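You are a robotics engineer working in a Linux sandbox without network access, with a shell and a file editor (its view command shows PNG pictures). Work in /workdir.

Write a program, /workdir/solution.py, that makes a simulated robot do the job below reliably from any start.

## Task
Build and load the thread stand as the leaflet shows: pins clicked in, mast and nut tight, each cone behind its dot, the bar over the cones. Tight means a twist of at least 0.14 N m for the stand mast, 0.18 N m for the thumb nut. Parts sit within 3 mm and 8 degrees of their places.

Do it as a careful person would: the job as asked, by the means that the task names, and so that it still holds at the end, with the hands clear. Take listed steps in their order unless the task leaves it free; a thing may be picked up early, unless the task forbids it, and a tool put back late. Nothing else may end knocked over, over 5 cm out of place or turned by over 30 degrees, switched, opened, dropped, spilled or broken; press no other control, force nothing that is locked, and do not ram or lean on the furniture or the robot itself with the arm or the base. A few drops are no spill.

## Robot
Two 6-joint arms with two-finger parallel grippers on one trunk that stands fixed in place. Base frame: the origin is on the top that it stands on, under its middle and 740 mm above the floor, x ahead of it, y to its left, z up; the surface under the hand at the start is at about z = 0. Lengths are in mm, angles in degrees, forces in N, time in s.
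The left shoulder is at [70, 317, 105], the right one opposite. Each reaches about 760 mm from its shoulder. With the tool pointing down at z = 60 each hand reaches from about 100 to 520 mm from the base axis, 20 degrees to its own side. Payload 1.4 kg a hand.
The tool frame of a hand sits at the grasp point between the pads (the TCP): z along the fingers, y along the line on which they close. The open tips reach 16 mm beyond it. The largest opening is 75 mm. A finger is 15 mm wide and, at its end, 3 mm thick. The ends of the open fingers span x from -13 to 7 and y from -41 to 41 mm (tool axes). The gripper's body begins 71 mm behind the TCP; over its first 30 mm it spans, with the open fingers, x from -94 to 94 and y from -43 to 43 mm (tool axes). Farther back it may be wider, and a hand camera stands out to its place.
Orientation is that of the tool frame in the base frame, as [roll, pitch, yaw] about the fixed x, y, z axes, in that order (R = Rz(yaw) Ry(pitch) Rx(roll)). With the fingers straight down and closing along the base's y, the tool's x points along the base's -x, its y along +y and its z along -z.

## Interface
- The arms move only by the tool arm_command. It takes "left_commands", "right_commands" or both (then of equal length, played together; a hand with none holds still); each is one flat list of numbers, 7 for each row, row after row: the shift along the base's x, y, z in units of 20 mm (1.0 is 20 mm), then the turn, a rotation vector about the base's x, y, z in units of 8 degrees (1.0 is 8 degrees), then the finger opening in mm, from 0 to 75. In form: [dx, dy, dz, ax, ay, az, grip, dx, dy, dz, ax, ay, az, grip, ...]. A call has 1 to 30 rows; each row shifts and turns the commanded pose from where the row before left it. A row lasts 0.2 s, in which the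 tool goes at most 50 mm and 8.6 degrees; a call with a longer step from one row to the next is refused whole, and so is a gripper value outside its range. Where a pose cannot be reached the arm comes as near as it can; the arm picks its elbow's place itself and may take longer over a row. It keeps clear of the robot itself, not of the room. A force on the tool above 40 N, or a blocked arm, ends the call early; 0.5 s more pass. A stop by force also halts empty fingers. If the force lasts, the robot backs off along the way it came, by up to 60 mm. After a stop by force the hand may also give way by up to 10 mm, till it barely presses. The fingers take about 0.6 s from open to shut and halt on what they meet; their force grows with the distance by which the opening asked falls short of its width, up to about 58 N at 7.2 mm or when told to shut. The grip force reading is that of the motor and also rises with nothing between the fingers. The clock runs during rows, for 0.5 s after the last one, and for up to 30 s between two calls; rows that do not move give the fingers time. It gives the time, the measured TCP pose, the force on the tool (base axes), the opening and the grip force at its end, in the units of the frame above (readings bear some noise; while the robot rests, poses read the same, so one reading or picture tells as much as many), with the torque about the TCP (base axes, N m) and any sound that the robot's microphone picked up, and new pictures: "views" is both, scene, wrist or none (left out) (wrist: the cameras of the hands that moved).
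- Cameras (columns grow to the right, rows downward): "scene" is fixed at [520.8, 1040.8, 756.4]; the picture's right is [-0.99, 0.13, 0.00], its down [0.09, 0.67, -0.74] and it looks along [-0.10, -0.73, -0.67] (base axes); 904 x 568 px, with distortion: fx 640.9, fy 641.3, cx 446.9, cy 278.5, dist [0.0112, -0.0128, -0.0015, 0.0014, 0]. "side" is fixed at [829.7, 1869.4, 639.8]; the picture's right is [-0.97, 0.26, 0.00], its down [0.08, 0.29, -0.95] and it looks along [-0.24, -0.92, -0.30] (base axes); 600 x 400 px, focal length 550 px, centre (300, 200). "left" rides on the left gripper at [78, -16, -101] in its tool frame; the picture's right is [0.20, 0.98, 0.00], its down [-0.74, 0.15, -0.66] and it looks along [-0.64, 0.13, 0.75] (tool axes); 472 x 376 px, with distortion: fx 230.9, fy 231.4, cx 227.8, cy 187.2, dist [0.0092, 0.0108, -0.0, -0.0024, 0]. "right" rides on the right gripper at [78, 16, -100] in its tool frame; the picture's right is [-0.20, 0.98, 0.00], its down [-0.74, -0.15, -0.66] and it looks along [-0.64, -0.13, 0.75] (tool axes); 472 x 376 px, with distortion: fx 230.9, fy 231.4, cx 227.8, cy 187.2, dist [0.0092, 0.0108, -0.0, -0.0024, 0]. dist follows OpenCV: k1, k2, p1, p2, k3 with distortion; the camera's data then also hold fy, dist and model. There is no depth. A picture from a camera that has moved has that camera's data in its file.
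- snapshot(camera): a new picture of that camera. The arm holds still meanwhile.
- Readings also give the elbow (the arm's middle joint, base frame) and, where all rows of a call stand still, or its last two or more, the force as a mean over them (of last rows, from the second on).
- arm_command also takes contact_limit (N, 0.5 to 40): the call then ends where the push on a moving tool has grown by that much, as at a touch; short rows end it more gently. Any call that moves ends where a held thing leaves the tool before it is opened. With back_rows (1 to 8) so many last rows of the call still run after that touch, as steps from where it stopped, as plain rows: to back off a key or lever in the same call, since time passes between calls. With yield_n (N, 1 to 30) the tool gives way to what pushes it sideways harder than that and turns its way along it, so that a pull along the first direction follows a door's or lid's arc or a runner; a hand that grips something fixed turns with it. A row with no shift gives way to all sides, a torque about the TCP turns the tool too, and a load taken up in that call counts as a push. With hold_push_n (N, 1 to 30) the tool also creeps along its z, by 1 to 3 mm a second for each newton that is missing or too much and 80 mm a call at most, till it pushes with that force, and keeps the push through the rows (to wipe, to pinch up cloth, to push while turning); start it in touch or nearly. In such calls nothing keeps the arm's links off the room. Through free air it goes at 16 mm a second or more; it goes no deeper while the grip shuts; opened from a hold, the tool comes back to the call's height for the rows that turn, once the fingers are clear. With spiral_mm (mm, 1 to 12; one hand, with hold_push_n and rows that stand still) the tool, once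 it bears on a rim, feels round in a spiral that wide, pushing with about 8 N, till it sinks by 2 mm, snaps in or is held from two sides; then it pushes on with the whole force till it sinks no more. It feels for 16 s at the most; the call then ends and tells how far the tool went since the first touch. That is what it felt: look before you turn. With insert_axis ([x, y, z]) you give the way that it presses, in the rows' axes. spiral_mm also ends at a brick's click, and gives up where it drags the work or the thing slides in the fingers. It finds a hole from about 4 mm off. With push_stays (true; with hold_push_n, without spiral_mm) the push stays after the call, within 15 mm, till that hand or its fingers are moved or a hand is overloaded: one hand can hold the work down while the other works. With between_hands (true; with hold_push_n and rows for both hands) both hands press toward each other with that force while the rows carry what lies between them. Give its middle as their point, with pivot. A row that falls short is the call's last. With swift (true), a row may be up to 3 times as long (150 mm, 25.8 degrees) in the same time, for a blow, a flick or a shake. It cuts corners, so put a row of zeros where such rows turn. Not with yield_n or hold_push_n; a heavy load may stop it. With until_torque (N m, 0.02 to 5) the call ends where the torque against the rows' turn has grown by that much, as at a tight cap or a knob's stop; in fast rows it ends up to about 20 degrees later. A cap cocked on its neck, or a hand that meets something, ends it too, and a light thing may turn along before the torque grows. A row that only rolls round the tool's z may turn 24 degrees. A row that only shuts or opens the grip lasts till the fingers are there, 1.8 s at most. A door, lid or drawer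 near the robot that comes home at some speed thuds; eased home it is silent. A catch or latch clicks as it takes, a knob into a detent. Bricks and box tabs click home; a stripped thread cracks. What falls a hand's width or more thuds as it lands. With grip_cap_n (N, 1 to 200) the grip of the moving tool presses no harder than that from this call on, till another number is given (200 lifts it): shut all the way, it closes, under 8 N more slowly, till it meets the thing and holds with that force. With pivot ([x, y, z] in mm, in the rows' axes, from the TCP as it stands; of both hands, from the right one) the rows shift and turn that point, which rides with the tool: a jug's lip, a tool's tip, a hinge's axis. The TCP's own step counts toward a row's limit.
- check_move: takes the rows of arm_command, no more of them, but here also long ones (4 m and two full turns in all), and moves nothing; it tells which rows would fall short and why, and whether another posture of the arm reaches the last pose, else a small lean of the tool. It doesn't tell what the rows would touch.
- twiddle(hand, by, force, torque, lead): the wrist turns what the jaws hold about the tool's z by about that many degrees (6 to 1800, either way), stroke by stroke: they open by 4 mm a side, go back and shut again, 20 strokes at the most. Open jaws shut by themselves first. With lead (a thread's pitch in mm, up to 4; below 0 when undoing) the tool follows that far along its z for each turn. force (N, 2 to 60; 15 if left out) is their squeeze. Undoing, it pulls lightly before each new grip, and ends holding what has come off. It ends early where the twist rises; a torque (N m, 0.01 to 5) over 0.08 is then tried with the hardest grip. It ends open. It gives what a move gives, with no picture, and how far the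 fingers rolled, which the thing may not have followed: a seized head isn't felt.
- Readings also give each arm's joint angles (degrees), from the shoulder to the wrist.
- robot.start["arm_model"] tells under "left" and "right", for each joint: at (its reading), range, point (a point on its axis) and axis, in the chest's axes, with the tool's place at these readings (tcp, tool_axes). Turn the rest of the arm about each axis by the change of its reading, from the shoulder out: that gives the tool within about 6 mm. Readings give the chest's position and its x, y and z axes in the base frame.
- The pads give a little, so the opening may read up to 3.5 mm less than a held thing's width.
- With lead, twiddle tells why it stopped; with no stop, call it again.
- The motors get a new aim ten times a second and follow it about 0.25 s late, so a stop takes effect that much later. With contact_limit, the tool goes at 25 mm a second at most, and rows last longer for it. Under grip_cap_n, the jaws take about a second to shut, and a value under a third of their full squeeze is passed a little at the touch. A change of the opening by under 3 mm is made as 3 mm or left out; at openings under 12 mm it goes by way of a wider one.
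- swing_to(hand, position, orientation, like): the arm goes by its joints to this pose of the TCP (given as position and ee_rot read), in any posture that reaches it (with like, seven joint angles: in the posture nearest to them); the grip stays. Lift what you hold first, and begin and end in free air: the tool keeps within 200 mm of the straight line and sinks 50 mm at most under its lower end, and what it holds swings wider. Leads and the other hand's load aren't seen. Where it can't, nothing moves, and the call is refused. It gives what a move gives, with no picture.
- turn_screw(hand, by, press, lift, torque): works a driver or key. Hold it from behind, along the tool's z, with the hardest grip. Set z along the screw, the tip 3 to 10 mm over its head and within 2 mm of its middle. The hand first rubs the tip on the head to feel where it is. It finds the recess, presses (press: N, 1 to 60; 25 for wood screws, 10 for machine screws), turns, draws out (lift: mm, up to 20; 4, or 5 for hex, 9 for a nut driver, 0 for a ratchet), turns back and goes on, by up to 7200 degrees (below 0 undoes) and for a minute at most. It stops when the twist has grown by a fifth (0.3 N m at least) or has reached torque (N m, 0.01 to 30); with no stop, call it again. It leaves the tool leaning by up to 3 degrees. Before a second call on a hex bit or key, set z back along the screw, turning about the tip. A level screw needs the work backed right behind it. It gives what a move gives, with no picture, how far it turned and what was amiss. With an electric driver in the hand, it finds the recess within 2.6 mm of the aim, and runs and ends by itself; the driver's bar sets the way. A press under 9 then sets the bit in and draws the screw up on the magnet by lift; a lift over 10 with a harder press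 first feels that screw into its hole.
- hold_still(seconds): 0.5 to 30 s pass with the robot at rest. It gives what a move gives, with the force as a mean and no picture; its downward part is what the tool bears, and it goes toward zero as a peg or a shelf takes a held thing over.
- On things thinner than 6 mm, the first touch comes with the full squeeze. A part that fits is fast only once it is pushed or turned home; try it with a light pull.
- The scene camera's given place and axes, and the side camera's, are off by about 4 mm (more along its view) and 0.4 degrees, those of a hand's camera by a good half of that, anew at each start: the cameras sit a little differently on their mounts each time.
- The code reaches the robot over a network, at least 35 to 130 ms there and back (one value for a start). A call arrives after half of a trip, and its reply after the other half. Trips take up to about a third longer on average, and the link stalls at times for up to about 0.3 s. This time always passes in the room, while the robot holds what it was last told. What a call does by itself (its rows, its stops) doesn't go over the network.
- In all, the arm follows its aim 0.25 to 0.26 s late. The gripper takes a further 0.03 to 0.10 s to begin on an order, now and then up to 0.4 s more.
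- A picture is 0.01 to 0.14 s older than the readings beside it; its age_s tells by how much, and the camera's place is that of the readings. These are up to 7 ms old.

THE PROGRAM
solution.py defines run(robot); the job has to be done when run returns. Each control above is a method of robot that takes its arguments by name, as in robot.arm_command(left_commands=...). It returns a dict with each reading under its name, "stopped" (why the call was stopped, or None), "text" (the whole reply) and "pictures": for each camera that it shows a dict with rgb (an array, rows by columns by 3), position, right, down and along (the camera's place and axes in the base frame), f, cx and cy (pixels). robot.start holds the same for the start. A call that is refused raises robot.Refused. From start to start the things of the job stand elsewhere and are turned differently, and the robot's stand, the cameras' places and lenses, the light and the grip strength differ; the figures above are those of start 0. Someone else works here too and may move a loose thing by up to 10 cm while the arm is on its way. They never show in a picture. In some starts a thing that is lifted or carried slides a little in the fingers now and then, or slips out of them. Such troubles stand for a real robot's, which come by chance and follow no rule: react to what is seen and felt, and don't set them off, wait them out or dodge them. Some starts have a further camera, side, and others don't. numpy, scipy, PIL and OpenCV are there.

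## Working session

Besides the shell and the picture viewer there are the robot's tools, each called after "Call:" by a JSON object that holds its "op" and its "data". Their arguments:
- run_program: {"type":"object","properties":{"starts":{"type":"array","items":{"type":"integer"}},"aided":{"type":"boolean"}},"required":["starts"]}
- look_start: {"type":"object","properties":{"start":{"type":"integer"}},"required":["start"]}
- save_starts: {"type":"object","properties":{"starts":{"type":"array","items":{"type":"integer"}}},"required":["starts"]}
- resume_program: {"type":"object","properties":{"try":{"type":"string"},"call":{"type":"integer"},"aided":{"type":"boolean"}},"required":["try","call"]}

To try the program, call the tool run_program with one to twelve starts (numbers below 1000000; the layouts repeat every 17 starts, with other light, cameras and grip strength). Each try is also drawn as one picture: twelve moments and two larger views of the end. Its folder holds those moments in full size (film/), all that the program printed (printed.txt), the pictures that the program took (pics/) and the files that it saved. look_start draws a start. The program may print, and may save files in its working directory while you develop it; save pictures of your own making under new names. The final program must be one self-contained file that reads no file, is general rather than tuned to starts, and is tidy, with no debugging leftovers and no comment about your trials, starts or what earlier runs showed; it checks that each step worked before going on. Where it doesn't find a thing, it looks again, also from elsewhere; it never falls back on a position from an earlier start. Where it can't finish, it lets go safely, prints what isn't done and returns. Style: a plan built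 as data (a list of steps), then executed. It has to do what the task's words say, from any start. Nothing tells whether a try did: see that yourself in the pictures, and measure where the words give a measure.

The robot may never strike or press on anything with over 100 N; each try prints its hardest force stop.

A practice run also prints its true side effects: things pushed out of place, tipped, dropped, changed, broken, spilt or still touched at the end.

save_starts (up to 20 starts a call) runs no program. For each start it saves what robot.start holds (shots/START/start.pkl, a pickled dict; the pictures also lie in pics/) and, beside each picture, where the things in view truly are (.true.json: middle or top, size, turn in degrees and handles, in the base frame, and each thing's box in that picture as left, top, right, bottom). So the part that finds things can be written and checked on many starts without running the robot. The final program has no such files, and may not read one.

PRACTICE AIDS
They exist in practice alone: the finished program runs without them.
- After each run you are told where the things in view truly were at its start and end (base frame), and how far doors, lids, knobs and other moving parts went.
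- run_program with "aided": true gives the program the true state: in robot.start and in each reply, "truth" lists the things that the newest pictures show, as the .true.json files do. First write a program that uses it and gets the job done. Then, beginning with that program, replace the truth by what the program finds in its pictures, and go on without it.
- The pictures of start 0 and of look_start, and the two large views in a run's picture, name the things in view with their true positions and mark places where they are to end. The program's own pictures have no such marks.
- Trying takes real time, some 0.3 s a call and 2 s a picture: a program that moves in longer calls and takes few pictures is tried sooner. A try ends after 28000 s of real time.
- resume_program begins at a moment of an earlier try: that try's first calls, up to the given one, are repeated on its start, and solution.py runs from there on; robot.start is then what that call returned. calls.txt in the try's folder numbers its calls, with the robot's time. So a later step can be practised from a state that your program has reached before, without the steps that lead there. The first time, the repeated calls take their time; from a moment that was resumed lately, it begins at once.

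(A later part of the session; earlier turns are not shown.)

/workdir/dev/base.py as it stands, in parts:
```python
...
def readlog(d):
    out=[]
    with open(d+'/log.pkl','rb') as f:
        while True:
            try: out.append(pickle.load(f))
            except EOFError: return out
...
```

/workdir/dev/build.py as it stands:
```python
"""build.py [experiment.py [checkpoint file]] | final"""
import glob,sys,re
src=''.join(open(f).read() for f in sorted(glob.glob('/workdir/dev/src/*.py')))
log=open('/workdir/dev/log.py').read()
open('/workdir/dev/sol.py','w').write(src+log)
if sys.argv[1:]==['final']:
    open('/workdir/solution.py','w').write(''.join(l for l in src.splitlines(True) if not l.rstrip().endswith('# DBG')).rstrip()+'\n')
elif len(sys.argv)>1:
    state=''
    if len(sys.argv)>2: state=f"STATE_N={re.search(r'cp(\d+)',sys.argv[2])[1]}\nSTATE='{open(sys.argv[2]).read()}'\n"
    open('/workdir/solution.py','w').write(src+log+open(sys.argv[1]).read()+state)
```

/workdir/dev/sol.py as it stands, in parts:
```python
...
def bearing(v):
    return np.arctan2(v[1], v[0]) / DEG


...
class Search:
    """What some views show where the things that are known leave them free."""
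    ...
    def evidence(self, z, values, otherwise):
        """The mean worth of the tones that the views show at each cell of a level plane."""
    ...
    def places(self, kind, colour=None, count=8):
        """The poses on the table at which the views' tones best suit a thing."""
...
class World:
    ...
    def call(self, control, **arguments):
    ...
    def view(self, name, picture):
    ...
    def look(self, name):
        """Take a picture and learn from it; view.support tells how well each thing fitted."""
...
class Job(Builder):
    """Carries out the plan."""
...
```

```bash
cd /workdir && cat dev/src/45_find.py && cat tmp/t92.py
```

```text
# ---------------------------------------------------------------- finding things anew

CELL = 4.0
MAP_X, MAP_Y = np.meshgrid(np.arange(-80, 880, CELL), np.arange(-760, 760, CELL), indexing="ij")
# A thing's tone, level cuts through it, and a rim round it that shows the bare table; cuts and rim
# are given as (z, half width, half length or 0 if round).
CUTS = {"plate": ("mint", [(12, 56, 168)], (0, 70, 183)),
        "bar": ("white", [(8, 8, 146)], (0, 20, 160)),
        "cone": (None, [(15, 22, 0), (50, 20, 0), (85, 17, 0)], (0, 36, 0)),
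        "holder": ("white", [(2, 25, 0), (20, 13, 0), (37, 11, 0)], (0, 36, 0)),
        "cushion": ("pink", [(25, 11, 0)], (0, 28, 0)),
        "nut": ("dark", [(6, 10, 0), (15, 10, 0)], (0, 24, 0)),
        "mast": ("dark", [(138, 8, 0), (150, 8, 0)], (144, 30, 0))}


def averaged(layer, half_width, half_length, yaw, rim=False):
    """A map's means over a disc or a turned rectangle round each cell, or one side of its rim."""
    reach = int(np.hypot(half_width, half_length) / CELL) + 3
    x, y = CELL * np.mgrid[-reach:reach + 1, -reach:reach + 1]
    c, s, _ = towards(yaw)
    across, along = c * x + s * y, c * y - s * x
    depth = (np.maximum(np.abs(across) - half_width, np.abs(along) - half_length)
             if half_length else np.hypot(x, y) - half_width)
    weights = (np.abs(depth - CELL) <= CELL) & (across > 0) if rim else depth <= 0
    return cv2.filter2D(layer, -1, weights / weights.sum(), borderType=cv2.BORDER_REPLICATE)


class Search:
    """What some views show where the things that are known leave them free."""

    def __init__(self, views, known):
        self.views = [(view, np.where(view.hidden(known), -1, view.tones())) for view in views]

    def evidence(self, z, values, otherwise):
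        """The mean worth of the tones that the views show at each cell of a level plane."""
        table = np.array([values.get(tone, otherwise) for tone in TONES] + [0], np.float32)
        total, count = 0, 0.3
        for view, tones in self.views:
            if z not in view.maps:
                local = carry(inv(view.pose()), np.stack([MAP_X, MAP_Y, 0 * MAP_X + z], -1))
                uv = view.pixels(local)
                index = view.lookup(np.arange(tones.size).reshape(tones.shape), uv)
                view.maps[z] = np.where(view.inside(uv) & (local[..., 2] > 30), index, -1)
            shown = np.append(tones, -1)[view.maps[z]]
            total, count = total + table[shown], count + (shown >= 0)
        return (total / count).astype(np.float32)

    def places(self, kind, colour=None, count=8):
        """The poses on the table at which the views' tones best suit a thing."""
        if kind not in CUTS:
            return []
        tone, cuts, rim = CUTS[kind]
        tone = tone or colour
        worth = {tone: 1, "wood": -1, "grey": 0.7 if tone == "white" else 0.2}
        layers = [self.evidence(z, worth, -0.2) for z, *_ in cuts]
        ground = self.evidence(rim[0], {tone: -1, "wood": 1}, 1 if rim[0] else -0.2)
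        best, best_yaw = np.full(MAP_X.shape, -9.0), np.zeros(MAP_X.shape)
        for yaw in range(0, 180, 3) if rim[2] else [0]:
            inner = np.mean([averaged(layer, *cut[1:], yaw) for layer, cut in zip(layers, cuts)], 0)
            sides = [averaged(ground, *rim[1:], yaw + turn, True)
                     for turn in range(0, 360, 180 if rim[2] else 90)]
            outer = np.min(sides, 0) + np.mean(sides, 0)
            merit = np.where((inner > 0.1) & (MAP_X > -20), inner + 0.4 * outer, -9)
            best_yaw[merit > best] = yaw
            best = np.maximum(best, merit)
        found = []
        while len(found) < count and best.max() > 0.15:
            k = np.unravel_index(best.argmax(), best.shape)
            found.append(pose((MAP_X[k], MAP_Y[k], 0), yaw=best_yaw[k]))
            best[np.hypot(MAP_X - MAP_X[k], MAP_Y - MAP_Y[k]) < 30] = -9
        return found

    def racks(self):
        """For each likely collar of the mast, the turns of the rack that suit the edges best."""
        marks = [(x, y, z) for x in (-24.3, 24.3) for y in range(-110, 111, 20) for z in (0, 9.5)]
        marks += [(x, y, z) for x in (-5, 5) for y in RACK_PINS for z in (18, 26, 50, 65, 80, 90)]
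        found = []
        for T in self.places("mast", count=4):
            poses = [T @ pose(yaw=yaw) @ pose((0, -RACK_MAST, 0)) for yaw in range(0, 360, 2)]
            points, merit = np.array([carry(P, marks) for P in poses]), 0
            for view, tones in self.views:
                uv = view.project(points)
                seen = view.inside(uv) & (view.lookup(tones, uv) >= 0)
                merit += (view.lookup(view.wood_edges(), uv) * seen).sum(1) / (seen.sum(1) + 20)
            peaks = np.flatnonzero((merit > np.roll(merit, 1)) & (merit >= np.roll(merit, -1)))
            found += [(merit[k], poses[k]) for k in peaks]
        return [T for _, T in sorted(found, key=lambda pair: -pair[0])[:6]]

    def dots(self, T):
        """The thread colour at each dot of a plate at T, and how many samples showed it."""
        votes = np.zeros((len(STATIONS), len(TONES) + 1))
        for (view, tones), x, y in itertools.product(self.views, (-4, 0, 4), (-4, 0, 4)):
            uv = view.project(carry(T, [(DOT_X + x, at + y, PLATE_TOP) for at in STATIONS]))
            votes[range(len(STATIONS)), view.lookup(tones, uv)] += view.inside(uv)
        votes[:, TONES.index("red")] += votes[:, TONES.index("pink")]
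        order = max(itertools.permutations(THREAD_COLOURS),
                    key=lambda o: sum(v[TONES.index(c)] for v, c in zip(votes, o)))
        return order, np.array([v[TONES.index(c)] for v, c in zip(votes, order)])


PALE = ("white", "grey")
BODY_TONES = {"mast": (*PALE, "dark"), "cone": ("white",), "nut": ("dark",), "cushion": (*PALE, "pink")}


class Patches:
    """The patches of a fallen thing's tones in some views: a guide to it in whatever attitude."""

    def __init__(self, views, thing, known, rng):
        self.views, self.shape, self.rng = views, thing.shape, rng
        self.middle = thing.shape.height / 2 * UP
        cloud = rng.uniform(-1, 1, (20000, 3)) * (self.middle + (self.shape.radius, self.shape.radius, 0))
        self.marks = cloud[np.abs(self.shape.distance(cloud + self.middle) + 1.5) < 0.7][:70]
        tones = [*BODY_TONES.get(thing.kind, PALE), thing.colour]
        self.depths = []  # how many pixels deep each lies in a patch; nan where that is not known
        for view in views:
            own = view.toned(tones)
            size = int(70 * view.focal[0] / max(norm(view.pose()[:3, 3] - thing.at() * [1, 1, 0]), 200))
            wide = cv2.dilate(cv2.morphologyEx(own, cv2.MORPH_OPEN, np.ones((size, size))), np.ones((9, 9)))
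            unknown = (wide | view.hidden(t for t in known if not t.shape.slabs or t.kind == "bar")
                       | view.hidden(t for t in known if t.kind in ("easel", "leaflet")) & view.toned(PALE))
            unknown &= 1 - view.toned([thing.colour])
            inner, outer = (cv2.distanceTransform(mask, cv2.DIST_L2, 3).clip(0, 999)
                            for mask in (own | unknown, 1 - own | unknown))
            self.depths.append(np.where(unknown, np.nan, inner - outer))

    def cover(self, R, middles):
        """How well the thing covers patches at some poses; each view adds up to 1 or takes it off."""
        points, total = self.marks @ R.transpose(0, 2, 1) + middles[:, None], 0
        broadside = np.prod(np.linalg.svd(self.marks)[1][:2])
        for view, depths in zip(self.views, self.depths):
            local = carry(inv(view.pose()), points)
            uv, scale = view.pixels(local), local[..., 2] / view.focal[0]
            depth = view.lookup(depths, uv) * scale
            worth = np.where(depth > 0, 1, 0.5 + 1.5 * depth / (8 + np.abs(depth)))
            worth = np.nan_to_num(worth * (view.inside(uv) & (local[..., 2] > 30))).mean(1)
            flat = (uv - uv.mean(1, keepdims=True)) * scale[..., None]
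            area = np.sqrt(np.abs(np.linalg.det(flat.transpose(0, 2, 1) @ flat))) / broadside
            total = total + np.where(worth > 0, worth * area ** 0.4, worth)
        return total

    def merit(self, T):
        return self.cover(T[None, :3, :3], carry(T, [self.middle]))[0] / len(self.views)

    def poses(self, centre, within, count=3):
        """The unlike poses round a point that cover best, by letting many climb to better ones."""
        def rate(turns, places):
            middles = places - np.outer((self.marks @ turns[:, 2].T).min(0) - 1.5, UP)
            return self.cover(turns, middles) - 0.002 * places[:, 2], middles

        R = Rotation.random(3000, self.rng).as_matrix()
        R[::5] = np.eye(3)
        p = (centre + self.rng.normal(size=(len(R), 3)) * within / 2) * [1, 1, 0]
        merit, middles = rate(R, p)
        for size in np.geomspace(30, 1.5, 60):
            step = self.rng.normal(size=(len(R), 6)) * size * self.rng.uniform(0.2, 1, (len(R), 1))
            turns = Rotation.from_rotvec(step[:, 3:] * 1.5 * DEG).as_matrix() @ R
            places = np.maximum(p + step[:, :3] * [1, 1, 0.5], (-np.inf, -np.inf, 0))
            merits, lifted = rate(turns, places)
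            k = merits > merit
            R[k], p[k], merit[k], middles[k] = turns[k], places[k], merits[k], lifted[k]
            k = np.argsort(-merit)[:max(200, int(0.88 * len(R)))]
            R, p, merit, middles = R[k], p[k], merit[k], middles[k]
        chosen = []
        for k in range(len(R)):
            if all(norm(middles[k] - middles[j]) > 25 or abs(R[k, :, 2] @ R[j, :, 2]) < 0.9 for j in chosen):
                chosen.append(k)
        return [pose(middles[k], turn) @ pose(-self.middle)
                for k in chosen[:count] for turn in attitudes(self.shape, R[k])]


def attitudes(shape, R):
    """The attitudes that a thing may have if it looks like R from afar; its x points downhill."""
    if shape.slabs:
        across = unit(np.cross(R[:, 1], UP))
        return [np.c_[across, R[:, 1], np.cross(across, R[:, 1])]]
    axes = [R[:, 2], -R[:, 2], UP][:2 if shape.height > 50 else 3]
    return [rot(UP * bearing(z) * DEG) @ rot((0, np.arccos(np.clip(z[2], -1, 1)), 0))
            for z in axes if z[2] > -0.8]

import sys; sys.path.insert(0,'dev')
from rp import *
import sol
d=sys.argv[1];L=readlog(d)
class Rb:
    start=L[0][2];Refused=KeyError;k=0
    def __getattr__(s,n):
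        def f(**k):
            Rb.k+=1;return L[Rb.k][2]
        return f
w=Job(Rb())
views=[w.view("scene",L[0][2]["pictures"]["scene"])]
for a in w.arms.values(): w.call('x')
views.append(w.look('scene'))
old=Job.trial
def trial(s,views,group,*a):
    p=group[0].at();r=old(s,views,group,*a);print('  trial',group[0].name,p.round(),'->',group[0].at().round(),r[0],round(r[1],2));return r
Job.trial=trial
w.take_stock(views);print(w.missing())
for kind in('holder','bar'):
    print(kind,[tuple(T[:2,3].astype(int).tolist()) for T in Search(views,w.things).places(kind,count=30)])
```

```bash
cd /workdir && cat dev/src/50_world.py dev/src/65_survey.py
```

```text
# ---------------------------------------------------------------- the robot and its surroundings

LOOSE = [("holder", None)] * 4 + [("cone", c) for c in THREAD_COLOURS] \
    + [("bar", None), ("nut", None), ("cushion", None)]
IN_RACK = [("mast", pose((0, RACK_MAST, RACK_FLOOR)), spread(0.6, 0.1, 0.7))] \
    + [("pin", pose((0, y, RACK_FLOOR)), spread(0.5, 0.1, 1)) for y in RACK_PINS]
LEAFLET_ON_EASEL = pose((-55, 0, 136), rot((0, -60 * DEG, 0)))
SLIDES = (0, 6, 12, 18, 24)  # how far down a thing may have slid in the fingers


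class Arm:
    """An arm's read joint angles (q), those it was told (aim), and where its tool truly is."""

    def __init__(self, belief, side, start):
        self.side, self.held, self.grip, self.parked = side, None, OPEN, False
        self.spin = 0.0  # from which side of the held thing the hand reaches
        self.pinch = 0.0  # how far above its foot the held thing was taken
        self.width = 0.0  # of the held thing at that place
        self.refuge = None  # the pose in free air from which the hand went to its work
        self.shunned = np.zeros((0, 6))  # postures in which the robot would go no farther
        self.joints = Joints(belief, side)
        self.read(start)
        self.tool = Frame(belief, self.joints, pose(), spread(1, 1, 0.3, 0.3))
        mount = inv(self.joints.pose()) @ camera_pose(start["pictures"][side])
        self.camera = Frame(belief, self.tool, mount, spread(2, 3.5, 0.25, 0.25))
        self.aim = self.q.copy()
        self.lag, self.way, self.doubt = FRICTION_LAG.copy(), np.zeros(6), 1.0

    def angles_in(self, reply):
        R = Rotation.from_euler("xyz", reply[f"{self.side}_ee_rot"], degrees=True).as_matrix()
        q = inverse(self.side, pose(reply[f"{self.side}_position"], R))[0]
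        coarse = np.delete(reply[f"{self.side}_joint angles"], 2)
        return q if np.abs(q - coarse).max() < 1.5 else coarse

    def read(self, reply):
        self.q, self.gap = self.angles_in(reply), reply[f"{self.side}_finger_gap"]
        self.force = np.array(reply[f"{self.side}_force"])
        self.torque = np.array(reply[f"{self.side}_torque"])
        self.joints.update(self.q)

    def angles_for(self, T):
        """The readings at which the tool truly is at these poses."""
        T = inv(self.joints.base.value) @ T @ inv(self.tool.value)
        return inverse(self.side, T) - self.joints.error()

    def tool_at(self, q):
        T = forward(self.side, q + self.joints.error())[0]
        return self.joints.base.value @ T @ self.tool.value

    def give(self, q, push):
        """How far the joints give way when the TCP presses down with a force."""
        T, points, axes = (a[0] for a in forward(self.side, q + self.joints.error()))
        return push * np.cross(T[:3, 3] - points, axes)[:, 2] / 1000 / STIFFNESS

    def learn(self, miss, way, moved):
        """Adapt to the sag and friction that made the joints miss their goal; the more so, the
        farther they have moved."""
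        self.doubt += 0.06 + min(moved / 25, 1)
        self.doubt /= self.doubt + 1
        self.aim = self.aim - self.doubt * miss * np.abs(way)
        self.lag = np.clip(self.lag + 0.07 * miss * way, 0.6 * FRICTION_LAG, 1.8 * FRICTION_LAG)

    def balls_at(self, q, hand):
        """The given balls of the hand followed by those of the links, for rows of readings."""
        T, points, axes = forward(self.side, q + self.joints.error())
        T = self.joints.base.value @ T @ self.tool.value
        points += (carry(self.joints.base.value, points) - points) * np.c_[[0, 0, 0.5, 1, 1, 1]]
        centres = hand[:, :3] @ T[:, :3, :3].transpose(0, 2, 1) + T[:, None, :3, 3]
        radii = np.broadcast_to(hand[:, 3:], (len(T), len(hand), 1))
        return np.concatenate([np.dstack([centres, radii]), link_balls(points, axes, self.side)], 1)

    def balls(self):
        return np.vstack([self.balls_at(self.q, hand_balls(self.side, self.gap))[0],
                          foot_balls(self.side)])

    def sweep(self, goal):
        """Points of the arm on the straight way to a posture."""
        balls = self.balls_at(np.linspace(self.q, goal, 4), hand_balls(self.side, OPEN)[::-6])
        return balls[..., :3].reshape(-1, 3)

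    def distance(self, q, other):
        """How near to the other arm this one is in a posture."""
        mine, theirs = self.balls_at(q, hand_balls(self.side, OPEN))[0], other.balls()
        return (cdist(mine[:, :3], theirs[:, :3]) - mine[:, 3:] - theirs[:, 3]).min()

    def slide(self):
        """How far the held thing has slid down in the fingers."""
        return inv(self.held.value)[2, 3] - self.pinch


class World:
    """Keeps track of the robot and the things from readings and pictures."""

    def __init__(self, robot):
        self.robot, self.belief, self.sounds, start = robot, Belief(), "", robot.start
        self.arms = {side: Arm(self.belief, side, start) for side in SIGN}
        self.table = Frame(self.belief, None, pose(), spread(12, yaw=0.6))
        self.scene = Frame(self.belief, self.table, camera_pose(start["pictures"]["scene"]),
                           spread(4, 7, 0.4, 0.4))
        self.gains = {name: np.ones(3) for name in start["pictures"]}
        self.things, self.plate, self.rack, self.dots, self.lost = [], None, None, None, None
        for side, arm in self.arms.items():
            view = self.view(side, start["pictures"][side])
            fit(self.belief, view, [Fingers(arm.tool, arm.gap)], [])

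    def call(self, control, **arguments):
        try:
            reply = getattr(self.robot, control)(**arguments)
        except self.robot.Refused as refusal:
            raise Trouble(f"the robot refused a call ({refusal})") from refusal
        self.sounds += str(reply.get("heard", ""))
        if "left_position" in reply:
            for arm in self.arms.values():
                arm.read(reply)
        return reply

    def other(self, arm):
        return self.arms["left" if arm.side == "right" else "right"]

    def all(self, kind, colour=None):
        return [t for t in self.things if t.kind == kind and t.colour == colour]

    def add(self, kind, parent, value, sigma, colour=None):
        self.things.append(Thing(self.belief, kind, parent, value, sigma, colour))
        return self.things[-1]

    def view(self, name, picture):
        arm = self.arms.get(name)
        balls = np.vstack([POLE_BALLS] + [a.balls() for a in self.arms.values() if a is not arm])
        view = View(picture, arm.camera if arm else self.scene, balls)
        if arm:
            view.covered = view.silhouette(carry(arm.tool.pose(), piece)
                                           for piece in hand_outlines(name, arm.gap))
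        self.gains[name] = view.balance(self.gains[name])
        return view

    def look(self, name):
        """Take a picture and learn from it; view.support tells how well each thing fitted."""
        view = self.view(name, self.call("snapshot", camera=name)["pictures"][name])
        arm = self.arms.get(name)
        if arm and arm.held:
            self.follow_slide(view, arm)
        for thing in self.things:
            if thing.parent is self.table:
                self.belief.loosen(thing.index, spread(0.1, yaw=0.03))
        group = [t for t in self.things if t.plainness and t is not self.lost and t not in view.support]
        count, share = overall(self.match(view, group, 0.4))
        if arm:
            if count >= 80 and share < 0.4:
                self.reconsider(view, group, arm.joints, 3 * np.tile(Joints.PLAY, 2), 0.2)
            view.camera = Fixed(self.table, view.pose())
        if not any(t.parent is self.plate and t.kind == "holder" for t in self.things):
            self.vet_leaflet(view)
        note("look", name, view)  # DBG
        return view

    def vet_leaflet(self, view):
        """Stop using the leaflet as a landmark if a clear view of it does not bear its place out."""
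        for leaflet in self.all("leaflet"):
            count, share = view.support.get(leaflet, (0, 0))
            if count >= 40 and share < 0.5:
                leaflet.plainness = 0

    def follow_slide(self, view, arm):
        """Fit the held thing as it is believed to sit in the hand, and as it would after a slide."""
        thing, saved = arm.held, self.belief.save()
        before = thing.value  # DBG
        (count, share), = self.match(view, [thing], 0.4)
        first = share  # DBG
        best, merit, points = self.belief.save(), max(share, 0.5), count * share + 2.5
        ways = (spread(z=3), 0.06), (spread(2, 3, 3, 3 * bool(thing.shape.slabs)), 0.14)
        for (sigma, handicap), slide in itertools.product(ways, SLIDES):
            if merit + handicap < 1:
                self.belief.restore(saved)
                thing.value = thing.value @ pose((arm.slide() - slide) * UP)
                self.belief.loosen(thing.index, sigma)
                self.centre_in_hand(arm)
                (count, share), = fit(self.belief, view, [thing], self.things)
                if share - handicap > merit and count * share > points and arm.slide() > -4:
                    best, merit, view.support[thing] = self.belief.save(), share - handicap, (count, share)
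        self.belief.restore(best)
        if view.support[thing][1] != first: note("SLID", thing.name, first, view.support[thing][1], arm.slide(), inv(before) @ thing.value)  # DBG

    def reconsider(self, view, group, frame, sigma, gain):
        """Take a frame to have shifted if a group of things then suits a view clearly better."""
        saved, (count, share) = self.belief.save(), overall([view.support[t] for t in group])
        needed, points = max(share + gain, 0.62), count * share + 2.5
        self.belief.loosen(frame.index, sigma)
        support = fit(self.belief, view, group, self.things, needed)
        count, share = overall(support)
        if share >= needed and count * share > points:
            note("RECONSIDERED", type(frame).__name__, needed, share)  # DBG
            view.support.update(zip(group, support))
        else:
            self.belief.restore(saved)

    def centre_in_hand(self, arm):
        """Learn that the pads hold the thing midway between them and square to them."""
        thing = arm.held
        pinch = carry(inv(thing.value), (0, 0, 0))
        points = [(0, 0, pinch[2] - 40), (0, 0, pinch[2] + 40)]
        if thing.shape.slabs:
            points += [(0, 40, pinch[2])]
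        across = thing.value[1, :3]
        slopes = np.zeros((len(points), len(self.belief.cov)))
        slopes[:, thing.index] = [np.r_[across, np.cross(p, across)] for p in points]
        self.belief.observe(slopes, -carry(thing.value, points)[:, 1], 0.4)

    def match(self, view, group, needed, leeway=1000.0):
        support = fit(self.belief, view, group, self.things, needed, leeway) if group else []
        view.support.update(zip(group, support))
        return support

    def trial(self, views, group, needed=0.55, leeway=10.0):
        """Fit a group to views; returns its number of visible outline points and the share of
        them that lie on edges, both counted over the views that show it best."""
        ranked = sorted(views, key=lambda view: -len(Edges(view, group, self.things)))[:3]
        for view in ranked:
            self.match(view, group, needed, leeway)
        return overall([s for view in ranked for s in Edges(view, group, self.things).support()])

    def best_of(self, views, group, poses, needed=0.62, enough=0.85):
        """Move the first of a group to that one of the poses from which the group fits best."""
        best, kept, saved = needed, None, self.belief.save()
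        for T in poses:
            group[0].put(self.table, inv(self.table.pose()) @ T,
                         spread(40, 0.1, 0.03, 4 * bool(group[0].shape.slabs)))
            count, share = self.trial(views, group)
            if count >= 25 and share > best:
                best, kept = share, self.belief.save()
            self.belief.restore(saved)
            if best > enough:
                break
        if kept:
            self.belief.restore(kept)
        return kept is not None

    def vacant(self, T, group):
        """Whether a thing could stand at T without cutting into others or the robot's feet."""
        point = carry(T, [(0, 0, 4)])
        feet = np.vstack([POLE_BALLS[:1], *(foot_balls(side)[:1] for side in SIGN)])
        return (norm(feet[:, :2] - point[:, :2]) > 60).all() and all(
            other.shape.distance(carry(inv(other.pose()), point))[0] > 8
            for other in self.things if other not in group)

    def room_round(self, thing, T):
        """About how far a thing at some pose is from the nearest other one."""
        points = carry(T, thing.shape.balls()[:, :3])
        return min(other.shape.distance(carry(inv(other.pose()), points)).min()
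                   for other in self.things if other is not thing)

    def stands(self, views, group, within):
        """Poses on the table, that near to its old one, that suit the first of a group."""
        thing, search = group[0], Search(views, [t for t in self.things if t not in group])
        return [T for T in search.places(thing.kind, thing.colour)
                if norm(T[:2, 3] - thing.at()[:2]) < within]

    def locate(self, views, thing, within=np.inf):
        """Look for a thing that stands on the table; it keeps its old place if it is not found."""
        group = [thing] + [t for t in self.things if t.rides_on(thing)]
        if thing.kind == "rack":
            known = [thing.pose()] if thing is self.rack else []
            return self.best_of(views, group, known + Search(views, []).racks(), 0.5, 0.65)
        poses = [T for T in self.stands(views, group, within) if self.vacant(T, group)]
        if thing.kind == "plate":
            return self.best_of(views, group, [T @ pose(yaw=yaw) for T in poses[:2] for yaw in (0, 180)],
                                0.65, 1)
        return self.best_of(views, group, poses)

    def discover(self, views, kind, colour=None, riders=()):
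        """Add a thing, with those that ride on it, if the views show one."""
        count = len(self.things)
        thing = self.add(kind, self.table, pose((0, 0, -500)), spread(), colour)
        for rider, value, sigma in riders:
            self.add(rider, thing, value, sigma)
        if self.locate(views, thing):
            return thing
        while len(self.things) > count:
            gone = self.things.pop()
            for view in views:
                view.support.pop(gone, None)
            self.belief.drop_last()
        return None


# ---------------------------------------------------------------- surveying the table

ABOVE_ALL = 205.0
TABLE_GRID = np.array([(x, y, 0.0) for x in range(60, 800, 40) for y in range(-680, 700, 40)])


class Surveyor(Mover):
    """Finds the things at the start, and again when one is not where it was."""

    def missing(self):
        wanted = [("plate", None), ("rack", None), *LOOSE]
        for thing in self.things:
            if (thing.kind, thing.colour) in wanted:
                wanted.remove((thing.kind, thing.colour))
        return wanted

    def take_stock(self, views):
        """Add all that the views show; big things first, as they hide or resemble small ones."""
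        if not self.plate:
            self.plate = self.discover(views, "plate")
            if not self.plate:
                return
            self.add_leaflet(views)
        self.rack = self.rack or self.discover(views, "rack", riders=IN_RACK)
        for kind, colour in dict.fromkeys(self.missing()):
            while (kind, colour) in self.missing() and self.rack and self.discover(views, kind, colour):
                pass
        order, votes = Search(views, []).dots(self.plate.pose())
        if not self.dots and votes.min() >= 10:
            self.dots, self.plate.shape = order, plate_shape(order)

    def add_leaflet(self, views):
        """Look for the leaflet on its easel behind the plate; the arms keep clear of it."""
        easel = self.add("easel", self.table, pose(), spread())
        leaflet = self.add("leaflet", easel, LEAFLET_ON_EASEL, spread(1, 1, 0.5, 0.1))
        fits, saved = [], self.belief.save()
        for y in (-55, -115, 5):
            easel.put(self.table, self.plate.value @ pose((250, y, 0)), spread(25, yaw=4))
            count, share = self.trial(views, [leaflet], 0.45, 100)
            fits.append((count * share ** 3, self.belief.save()))
            self.belief.restore(saved)
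        self.belief.restore(max(fits, key=lambda entry: entry[0])[1])

    def overlook(self, arms, points, worth, floor=0.0):
        """Look at some points with the hand's camera that can see them best."""
        arm, q = self.vantage(arms, points, worth, floor)
        if arm:
            with contextlib.suppress(Blocked):
                self.travel(arm, q, floor=floor, room=0)
        return self.look((arm or arms[0]).side)

    def open_ground(self):
        """Points of the table within reach, and not behind the plate's back edge."""
        points = TABLE_GRID[np.any([norm(TABLE_GRID - arm_base(s)) < 740 for s in SIGN], 0)]
        if self.plate:
            points = points[carry(inv(self.plate.pose()), points)[:, 0] < BACK_OF_TABLE - 40]
        for easel in self.all("easel"):
            points = points[easel.shape.distance(carry(inv(easel.pose()), points)) > 10]
        return points

    def survey(self):
        arms = list(self.arms.values())
        views = [self.view("scene", self.robot.start["pictures"]["scene"])]
        for arm in arms:
            self.rise(arm)
        views.append(self.look("scene"))
        self.take_stock(views)
        points = self.open_ground()
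        worth = np.exp(-(norm(points - (300, 0, 0)) / 550) ** 2) * (1 - 0.8 * views[-1].shows(points))
        for k in range(14):
            if k < len(arms) and self.plate:
                marks = self.plate.at([(x, y, 10) for x in (-60, 60) for y in (-170, -60, 60, 170)])
                views.append(self.overlook([arms[k]], marks, np.ones(len(marks)), ABOVE_ALL))
            elif self.missing() or not self.dots:
                views.append(self.overlook(arms, points, worth, ABOVE_ALL))
            else:
                return
            worth *= 1 - 0.8 * sight(views[-1].pose(), points)
            self.take_stock(views)
        if self.missing() or not self.dots:
            raise Trouble(f"could not find: {[kind for kind, _ in self.missing()] or 'the dots'}")

    def review(self):
        """See by the scene's camera whether all stands where it stood, and follow what has moved."""
        view = self.look("scene")
        for thing in self.things:
            count, share = view.support.get(thing, (0, 0))
            if thing.parent is self.table and count >= 15 and share < 0.4:
                before = thing.at()  # DBG
                self.locate([view], thing, 130)
                note("REVIEW", thing.name, count, share, before, thing.at())  # DBG
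        return view

    def seek(self, thing, places=()):
        """Find a thing that is not where it was, looking from elsewhere if need be, and confirm the
        find by a closer look. It may also be at one of some places off the table's top."""
        arms = [arm for arm in self.arms.values() if not arm.held]
        self.lost, centre, points = thing, thing.at(thing.shape.height / 2 * UP), self.open_ground()
        worth = 0.02 + np.exp(-(norm(points[:, :2] - centre[:2]) / 140) ** 2)
        self.call("hold_still", seconds=4)
        views, found = [self.look(self.busy.side)], False
        for within in range(160, 700, 50):
            views = [*views[-5:], self.review()]
            suspect = thing.at() if found else np.inf
            found = (self.locate(views, thing, within) if thing in (self.plate, self.rack)
                     else self.retrieve(views, thing, places, centre, within))
            note("SEEK", thing.name, within, found, thing.at(), thing.pose()[:3, 2])  # DBG
            if found and norm(thing.at() - suspect) < 15:
                self.lost = None
                return
            if found:
                ends = thing.at([(0, 0, 0), (0, 0, thing.shape.height)])
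                views += [self.overlook([arm], ends, np.ones(2), ABOVE_ALL) for arm in arms]
            else:
                views.append(self.overlook(arms, points, worth, ABOVE_ALL))
                worth *= 1 - 0.7 * sight(views[-1].pose(), points)
        raise Trouble(f"the {thing.name} is nowhere to be found")

    def retrieve(self, views, thing, places, centre, within):
        """Move a thing to where it suits some views best, if it does anywhere: upright or leaning at
        one of some places, upright on the table, or in any attitude round a point. What stood is
        likely to be standing, and nothing leans or hovers by itself."""
        patches = Patches(views, thing, [t for t in self.things if t is not thing], self.rng)
        stands = self.stands(views, [thing], within)
        tumbled = [thing.pose(), *patches.poses(centre, within)]
        turn, stood = bool(thing.shape.slabs), bool(thing.at()[2] < 3 and not lying(thing.pose()))
        upright = [thing.pose()] * stood + [T for T in stands if self.vacant(T, [thing])][:3]
        flat = [pose(carry(T, patches.middle) * [1, 1, 0], yaw=bearing(T[:3, 2]) - 90) @ FALLEN[thing.kind]
                for T in tumbled if lying(T) and thing.kind in FALLEN]
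        guesses = [(place, spread(1, 4, tilt, 20 * turn), 60, favour)
                   for place in places for tilt, favour in ((1, 0.06), (6, 0))]
        guesses += [(Fixed(self.table, T), spread(6, 0.1, 0.03, 6 * turn), 15, 0.06 + 0.08 * stood)
                    for T in upright]
        guesses += [(Fixed(self.table, T), spread(6, 0.1, 0.03, 6), 15, 0.06) for T in flat]
        guesses += [(Fixed(self.table, T), spread(8, 8, 2, 2), 25, 0) for T in stands[:2]]
        guesses += [(Fixed(self.table, T), spread(4, 5, 4, 4), 15, 0) for T in tumbled]
        best, kept, saved = 0.68, None, self.belief.save()
        for guess, sigma, leeway, favour in guesses:
            thing.put(guess.parent, guess.value.copy(), sigma)
            count, share = self.trial(views, [thing], 0.4, leeway)
            away = norm((thing.at(patches.middle) - centre)[:2])
            hovers = not favour and self.room_round(thing, thing.pose()) > 20
            merit = (share * count / (count + 12) + favour + 0.25 * patches.merit(thing.pose())
                     - 0.1 * (away / 350) ** 2 - 0.12 * hovers)
            note("  guess", merit, share, count, favour, thing.at(thing.shape.height / 2 * UP), thing.pose()[2, 2])  # DBG
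            if count >= 25 and merit > best:
                self.belief.loosen(thing.index, np.minimum(sigma, spread(1.5, 1.5, 1.5, 1.5)))
                best, kept = merit, self.belief.save()
            self.belief.restore(saved)
        self.belief.restore(kept or saved)
        return kept is not None
```

```bash
cd /workdir && cat dev/src/40_vision.py; ls runs/035_start105 runs/035_start105/pics | head -40
```

```text
# ---------------------------------------------------------------- seeing

WOOD = np.array([128.0, 95.0, 65.0])
HUES = [("wood", 0.28, -0.35), ("wood", 0.19, -0.2), ("grey", 0, 0), ("grey", 0.07, -0.17),
        ("mint", -0.22, -0.06), ("yellow", 0.15, -1.2), ("green", -0.8, -0.7), ("red", 1.3, 0),
        ("blue", -0.5, 0.6), ("blue", -0.25, 0.4), ("pink", 0.65, 0.22)]
HAND_SHADOW = 165.0  # this near to a hand's camera, white things may look darker than their ground
TONES = ["wood", "grey", "white", "dark", "mint", "pink", *THREAD_COLOURS]


def camera_pose(picture):
    u, _, vt = np.linalg.svd(np.array([picture[k] for k in ("right", "down", "along")], float).T)
    return pose(picture["position"], u @ vt)


class View:
    """A picture, with the frame of its camera and what blocks its sight."""

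    def __init__(self, picture, camera, balls):
        self.camera, self.balls = camera, balls
        self.focal = np.array([picture["f"], picture.get("fy", picture["f"])])
        self.centre = np.array([picture["cx"], picture["cy"]])
        self.lens = np.array(picture.get("dist", np.zeros(5)), float)
        self.image = cv2.GaussianBlur(picture["rgb"].astype(np.float32), (0, 0), 0.7)
        self.size = np.array(self.image.shape[1::-1])
        self.covered = np.zeros(self.image.shape[:2], np.uint8)
        self.labels, self.maps, self.support = None, {}, {}

    def pose(self):
        return self.camera.pose()

    def pixels(self, local):
        depth = np.maximum(local[..., 2], 1.0)
        x, y = local[..., 0] / depth, local[..., 1] / depth
        r2 = np.minimum(x * x + y * y, 4)
        k1, k2, p1, p2, k3 = self.lens
        grow = 1 + r2 * (k1 + r2 * (k2 + r2 * k3)) + 2 * (p1 * y + p2 * x)
        return np.stack([x * grow + p2 * r2, y * grow + p1 * r2], -1) * self.focal + self.centre

    def project(self, points):
        return self.pixels(carry(inv(self.pose()), points))

    def silhouette(self, pieces):
        """The mask of the convex hulls of sets of points, with a rim."""
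        mask, to_local = np.zeros(self.image.shape[:2], np.uint8), inv(self.pose())
        for piece in pieces:
            local = carry(to_local, piece)
            if (local[:, 2] > 1).any():
                corners = self.pixels(local).clip(-3000, 3000).round().astype(np.int32)
                cv2.fillConvexPoly(mask, cv2.convexHull(corners), 1)
        return cv2.dilate(mask, np.ones((7, 7), np.uint8))

    def lookup(self, array, uv):
        u, v = np.moveaxis(np.clip(uv + 0.5, 0, self.size - 1).astype(int), -1, 0)
        return array[v, u]

    def inside(self, uv):
        return ((uv > 3) & (uv < self.size - 4)).all(-1)

    def behind_robot(self, points):
        eye = self.pose()[:3, 3]
        centres, rays = self.balls[:, :3] - eye, unit(points - eye)
        along = rays @ centres.T
        miss = (centres ** 2).sum(1) - along ** 2
        return ((miss < self.balls[:, 3] ** 2) & (along > 0)
                & (along < norm(points - eye)[:, None])).any(1)

    def hidden(self, things=()):
        """The mask of all that the robot and the given things hide."""
        mask = self.covered | self.silhouette(carry(thing.pose(), piece) for thing in things
                                              for piece in thing.shape.hulls)
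        local = carry(inv(self.pose()), self.balls[:, :3])
        for uv, depth, radius in zip(self.pixels(local), local[:, 2], self.balls[:, 3]):
            if depth > 2 * radius:
                cv2.circle(mask, uv.clip(-4000, 4000).astype(int).tolist(),
                           int(self.focal[0] * (radius + 3) / depth), 1, -1)
        return mask

    def shows(self, points):
        """Which points lie in the picture, well clear of the robot."""
        uv = self.project(points)
        return self.inside(uv) & (self.lookup(cv2.dilate(self.hidden(), np.ones((31, 31))), uv) == 0)

    def balance(self, gain):
        """Bring the table's wood to its usual colour; returns the gain, for views without wood."""
        x, y = np.meshgrid(np.arange(100, 620, 8.0), np.arange(-500, 500, 8.0))
        uv = self.project(np.c_[x.ravel(), y.ravel(), 0 * x.ravel()])
        r, g, b = colours = self.lookup(self.image, uv[self.inside(uv)]).T
        wood = (r > 1.14 * g) & (r < 1.8 * g) & (g > 1.14 * b) & (g < 2.2 * b)
        if wood.sum() > 150:
            gain = WOOD / np.median(colours[:, wood], 1)
        self.image *= gain.astype(np.float32)
        return gain

    def tones(self):
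        """Each pixel's index in TONES."""
        if self.labels is None:
            r, g, b = np.moveaxis(np.log(self.image + 8), -1, 0)
            nearest = np.argmin([(r - g - x) ** 2 + (b - g - y) ** 2 for _, x, y in HUES], 0)
            self.labels = np.array([TONES.index(hue[0]) for hue in HUES], np.int8)[nearest]
            level, grey = self.image.max(2), self.labels == TONES.index("grey")
            self.labels[grey & (level > 125)] = TONES.index("white")
            self.labels[grey & (level < 85) | (level < 35)] = TONES.index("dark")
        return self.labels

    def toned(self, tones):
        return np.array([tone in tones for tone in TONES], np.uint8)[self.tones()]

    def wood_edges(self):
        """How much of an edge there is at each pixel, away from the coloured and white things."""
        if "edges" not in self.maps:
            level = np.log(self.image.mean(2) + 8)
            slope = np.hypot(cv2.Sobel(level, -1, 1, 0), cv2.Sobel(level, -1, 0, 1))
            drab = self.toned(("wood", "grey", "dark"))
            gaudy = cv2.morphologyEx(1 - drab, cv2.MORPH_OPEN, np.ones((4, 4)))
            slope[cv2.dilate(gaudy, np.ones((7, 7))) > 0] = 0.1
            self.maps["edges"] = cv2.GaussianBlur(slope.clip(0, 0.5), (0, 0), 1)
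        return self.maps["edges"]


def strength(difference, contrast):
    """How well colour steps from outside to inside an edge agree with its tone."""
    signed = (difference * contrast).sum(-1)
    return np.where(contrast.any(-1), signed, norm(difference) * 0.8)


class Edges:
    """The outline points of a group of things that a view shows."""

    def __init__(self, view, group, others):
        self.view, self.group = view, group
        eye = view.pose()[:3, 3]
        rows, owner = [], []
        for k, thing in enumerate(group):
            T = thing.pose()
            local_eye = carry(inv(T), eye)
            found = thing.outline(local_eye, 4 * max(norm(local_eye), 110) / view.focal[0])
            if thing.shape:
                near = found[:, :3] + 1.2 * unit(found[:, 6:9])
                far = near + 60 * unit(near - local_eye)
                found = found[(found[:, 12] == 0) | ~thing.shape.blocks(near, far)
                              | ~found[:, 9:12].any(1)]
            points = carry(T, found[:, :3])
            uv = view.project(points)
            keep = view.inside(uv) & ((points - eye) @ view.pose()[:3, 2] > 20)
            if thing.shape:
                keep &= (view.lookup(view.covered, uv) == 0) & ~view.behind_robot(points)
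            rows.append(np.c_[found, points, found[:, 3:6] @ T[:3, :3].T,
                              found[:, 6:9] @ T[:3, :3].T][keep])
            owner += [k] * keep.sum()
        rows, owner = np.vstack(rows), np.array(owner, int)
        for thing in others:
            if len(rows):
                to_local = inv(thing.pose())
                free = ~thing.shape.blocks(carry(to_local, rows[:, 13:16]), carry(to_local, eye))
                rows, owner = rows[free], owner[free]
        self.local, self.contrast, self.owner = rows[:, :3], rows[:, 9:12], owner
        self.on_rim = rows[:, 12] == 0
        points = rows[:, 13:16]
        self.contrast[(self.contrast > 0).all(1) & (norm(points - eye) < HAND_SHADOW)] = 0
        uv = view.project(points)
        self.normal = unit(view.project(points + 0.1 * rows[:, 16:19]) - uv)[:, ::-1] * [1, -1]
        outward = view.project(points + 0.1 * rows[:, 19:22]) - uv
        self.normal *= np.where((outward * self.normal).sum(1) < 0, -1, 1)[:, None]

    def __len__(self):
        return len(self.owner)

    def points(self):
        poses = np.array([thing.pose() for thing in self.group])[self.owner]
        return np.einsum("nij,nj->ni", poses[:, :3, :3], self.local) + poses[:, :3, 3]

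    def slopes(self):
        """How each point's pixel moves with each error of the belief."""
        view, points = self.view, self.points()
        T = view.pose()
        local = carry(inv(T), points)
        by_point = (T[:3, :2].T - (local[:, :2] / local[:, 2:])[:, :, None] * T[:3, 2]) \
            * (view.focal / local[:, 2:])[:, :, None]
        by_twist = np.concatenate([by_point, np.cross(points[:, None], by_point)], 2)
        own = view.camera.twists()
        out = np.zeros((len(self), 2, own.shape[1]))
        for k, thing in enumerate(self.group):
            out[self.owner == k] = by_twist[self.owner == k] @ (thing.twists() - own)
        return out

    def agreement(self, uv, width, pick=slice(None)):
        """The share of the points that lie on a fitting colour step, for trial sets of pixels."""
        step = width * self.normal[pick]
        difference = (self.view.lookup(self.view.image, uv - step)
                      - self.view.lookup(self.view.image, uv + step))
        return np.clip(strength(difference, self.contrast[pick]) / 45, -0.3, 1).mean(-1)

    def search(self, reach):
        """The picture's edge next to each point: its pixel, its offset and a weight."""
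        uv = self.view.project(self.points())
        s = np.arange(-reach - 1, reach + 1.01, 0.5)
        line = (uv[:, None] + s[:, None] * self.normal[:, None]).astype(np.float32)
        colours = cv2.remap(self.view.image, line, None, cv2.INTER_CUBIC,
                            borderMode=cv2.BORDER_REPLICATE)
        g = strength(colours[:, :-2] - colours[:, 2:], self.contrast[:, None])
        peak = (g[:, 1:-1] >= g[:, 2:]) & (g[:, 1:-1] > g[:, :-2]) & (g[:, 1:-1] > 2.5)
        merit = peak * np.sqrt(g[:, 1:-1].clip(0)) * np.exp(-(s[2:-2] / reach) ** 2)
        best, row = merit.argmax(1), np.arange(len(uv))
        a, b, c = (g[row, best + k] for k in range(3))
        offset = s[best + 2] + np.clip(0.25 * (a - c) / np.minimum(a - 2 * b + c, -1e-6), -0.3, 0.3)
        weight = np.clip(b / 12, 0, 1) * (merit.max(1) > 0)
        return uv + offset[:, None] * self.normal, offset, weight

    def support(self):
        """For each thing of the group: its number of points, and the share that lie on edges. The
        sides of a slab would fit anywhere along it, so its holes have to fit as well."""
        if not len(self):
            return [(0, 0.0)] * len(self.group)
        _, offset, weight = self.search(2)
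        good = (np.abs(offset) < 1.1) & (weight > 0.3)
        out = []
        for k, thing in enumerate(self.group):
            own, holes = good[self.owner == k], good[(self.owner == k) & self.on_rim]
            share = own.sum() / max(len(own), 1)
            if len(holes) >= 20 and thing.shape and thing.shape.slabs:
                share = min(share, holes.mean() * 1.5)
            out.append((len(own), share))
        return out


def overall(support):
    """The number of points and the share of them on edges, over several things."""
    count = sum(n for n, _ in support)
    return count, sum(n * share for n, share in support) / max(count, 1)


def rough_fit(edges, cov, limit):
    """Try the errors that move the outline most on a grid; returns the best, and the grid's step."""
    pick = slice(None, None, max(1, len(edges) // 200))
    slopes = edges.slopes()[pick]
    values, vectors = np.linalg.eigh(cov)
    root = vectors * np.sqrt(values.clip(0))
    across = np.einsum("nk,nkj->nj", edges.normal[pick], slopes) @ root
    values, vectors = np.linalg.eigh(across.T @ across / len(across))
    sizes, modes = np.sqrt(values[:-5:-1].clip(1e-9)), root @ vectors[:, :-5:-1]
    reach, step = np.minimum(3 * sizes, limit), 1.2
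    while np.prod(2 * (reach / step).astype(int) + 1) > 4000:
        step *= 1.15
    grid = np.array(list(itertools.product(*(np.arange(-n, n + 1) for n in
                                             (reach / step).astype(int))))) * step / sizes
    uv = edges.view.project(edges.points()[pick]) + np.einsum("nkj,hj->hnk", slopes @ modes, grid)
    merit = edges.agreement(uv, 0.6 + 0.8 * step, pick) - 0.008 * (grid ** 2).sum(1)
    return modes @ grid[merit.argmax()], step


def fit(belief, view, group, others, needed=0.5, leeway=1000.0):
    """Update the belief from the group's outline in a view, if enough of it lies on edges.
    The outline is sought within leeway mm. Returns each thing's number of visible outline points and
    the share of them on edges."""
    edges = Edges(view, group, others)
    if len(edges) < 15:
        return [(0, 0.0)] * len(group)
    saved, cov = belief.save(), belief.cov
    total, step = np.zeros(len(cov)), np.inf
    limit = leeway * view.focal[0] / np.median(norm(edges.points() - view.pose()[:3, 3]))
    for _ in range(3):
        if step > 2 and len(edges) >= 15:
            change, step = rough_fit(edges, cov, min(limit, 2.5 * step))
            belief.nudge(change)
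            total += change
            edges = Edges(view, group, others)
    for k, reach in enumerate((5, 4, 3, 2.5, 2, 1.5)):
        if len(edges) < 15:
            belief.restore(saved)
            return [(0, 0.0)] * len(group)
        target, _, weight = edges.search(reach)
        H = np.einsum("nk,nkj->nj", edges.normal, edges.slopes())
        miss = ((target - view.project(edges.points())) * edges.normal).sum(1)
        change = np.zeros(len(cov))
        for _ in range(3):
            weighted = H.T * weight / (1 + ((miss - H @ change) / (0.3 * reach)) ** 2)
            gain = cov @ np.linalg.inv(np.eye(len(cov)) + weighted @ H @ cov)
            change = gain @ (weighted @ (miss + H @ total)) - total
        belief.nudge(change)
        total += change
        if k in (1, 3):
            edges = Edges(view, group, others)
    support = edges.support()
    if overall(support)[1] < needed:
        belief.restore(saved)
    else:
        belief.cov = (gain + gain.T) / 2
    return support


runs/035_start105:
belief.pkl
calls.txt
film
film.png
log.pkl
notes.txt
pics
printed.txt
solution.py

runs/035_start105/pics:
000_left.json
000_left.png
000_right.json
000_right.png
000_scene.json
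000_scene.png
000_side.json
000_side.png
004_scene.json
004_scene.png
007_left.json
007_left.png
009_right.json
009_right.png
012_left.json
012_left.png
014_right.json
014_right.png
017_left.json
017_left.png
019_right.json
019_right.png
022_left.json
022_left.png
024_left.json
024_left.png
027_right.json
027_right.png
```

```bash
cd /workdir && python3 dev/build.py final && python3 dev/lint.py solution.py; python3 dev/build.py; wc -l solution.py; ls shots | tr '\n' ' '
```

```text
2616 solution.py
0 1 10 11 12 13 14 15 16 17 18 19 2 20 200 201 202 203 204 205 206 207 208 209 21 210 211 212 213 214 215 216 217 218 219 22 23 24 25 26 27 28 29 3 30 31 32 33 34 4 5 51 6 68 7 8 9 
```

View /workdir/runs/035_start105/pics/004_scene.png

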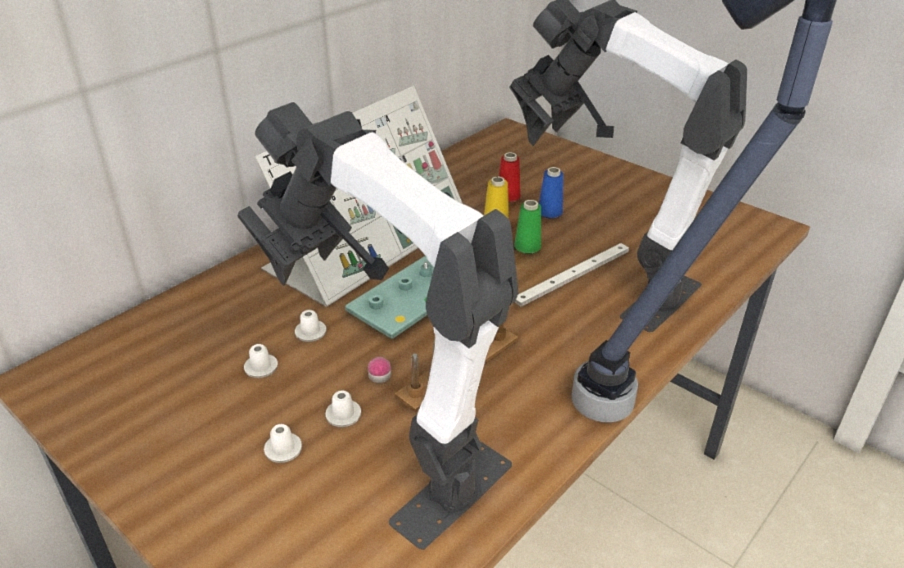

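```bash
cd /workdir && cat > tmp/t93.py <<'EOF'
import sys; sys.path.insert(0,'dev')
from rp import *
import sol, cv2
d=sys.argv[1];L=readlog(d)
class Rb:
    start=L[0][2];Refused=KeyError;k=0
    def __getattr__(s,n):
        def f(**k):
            Rb.k+=1;return L[Rb.k][2]
        return f
w=Job(Rb())
views=[w.view("scene",L[0][2]["pictures"]["scene"])]
for a in w.arms.values(): w.call('x')
views.append(w.look('scene'))
pal=np.array([[128,95,65],[128,128,128],[255,255,255],[0,0,0],[120,220,190],[255,120,190],[255,0,0],[0,255,0],[0,0,255],[255,255,0],[60,0,60]],np.uint8)
s=Search(views,[])
im=pal[s.views[1][1]]
lay=s.evidence(8,{"white":1,"wood":-1,"grey":.7},-.2); gr=s.evidence(0,{"white":-1,"wood":1},-.2)
def g(a): return cv2.resize(np.dstack([(a*127+128).clip(0,255).astype(np.uint8)[::-1,::-1]]*3),(452,286),interpolation=cv2.INTER_NEAREST)
cv2.imwrite('tmp/tone105.png',np.vstack([im,np.hstack([g(lay),g(gr)])])[...,::-1])
for T in s.places('bar'): print(T[:2,3],bearing(T[:3,0]))
EOF
OMP_NUM_THREADS=1 python3 tmp/t93.py runs/035_start105
```

```text
[ 248. -268.] 171.0
[ 252. -236.] 171.0
[ 240. -300.] 171.0
[ 256. -204.] 171.0
[ 552. -760.] 90.0
[ 504. -760.] 87.0
[ 236. -332.] 171.0
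[ 452. -760.] 90.0
```

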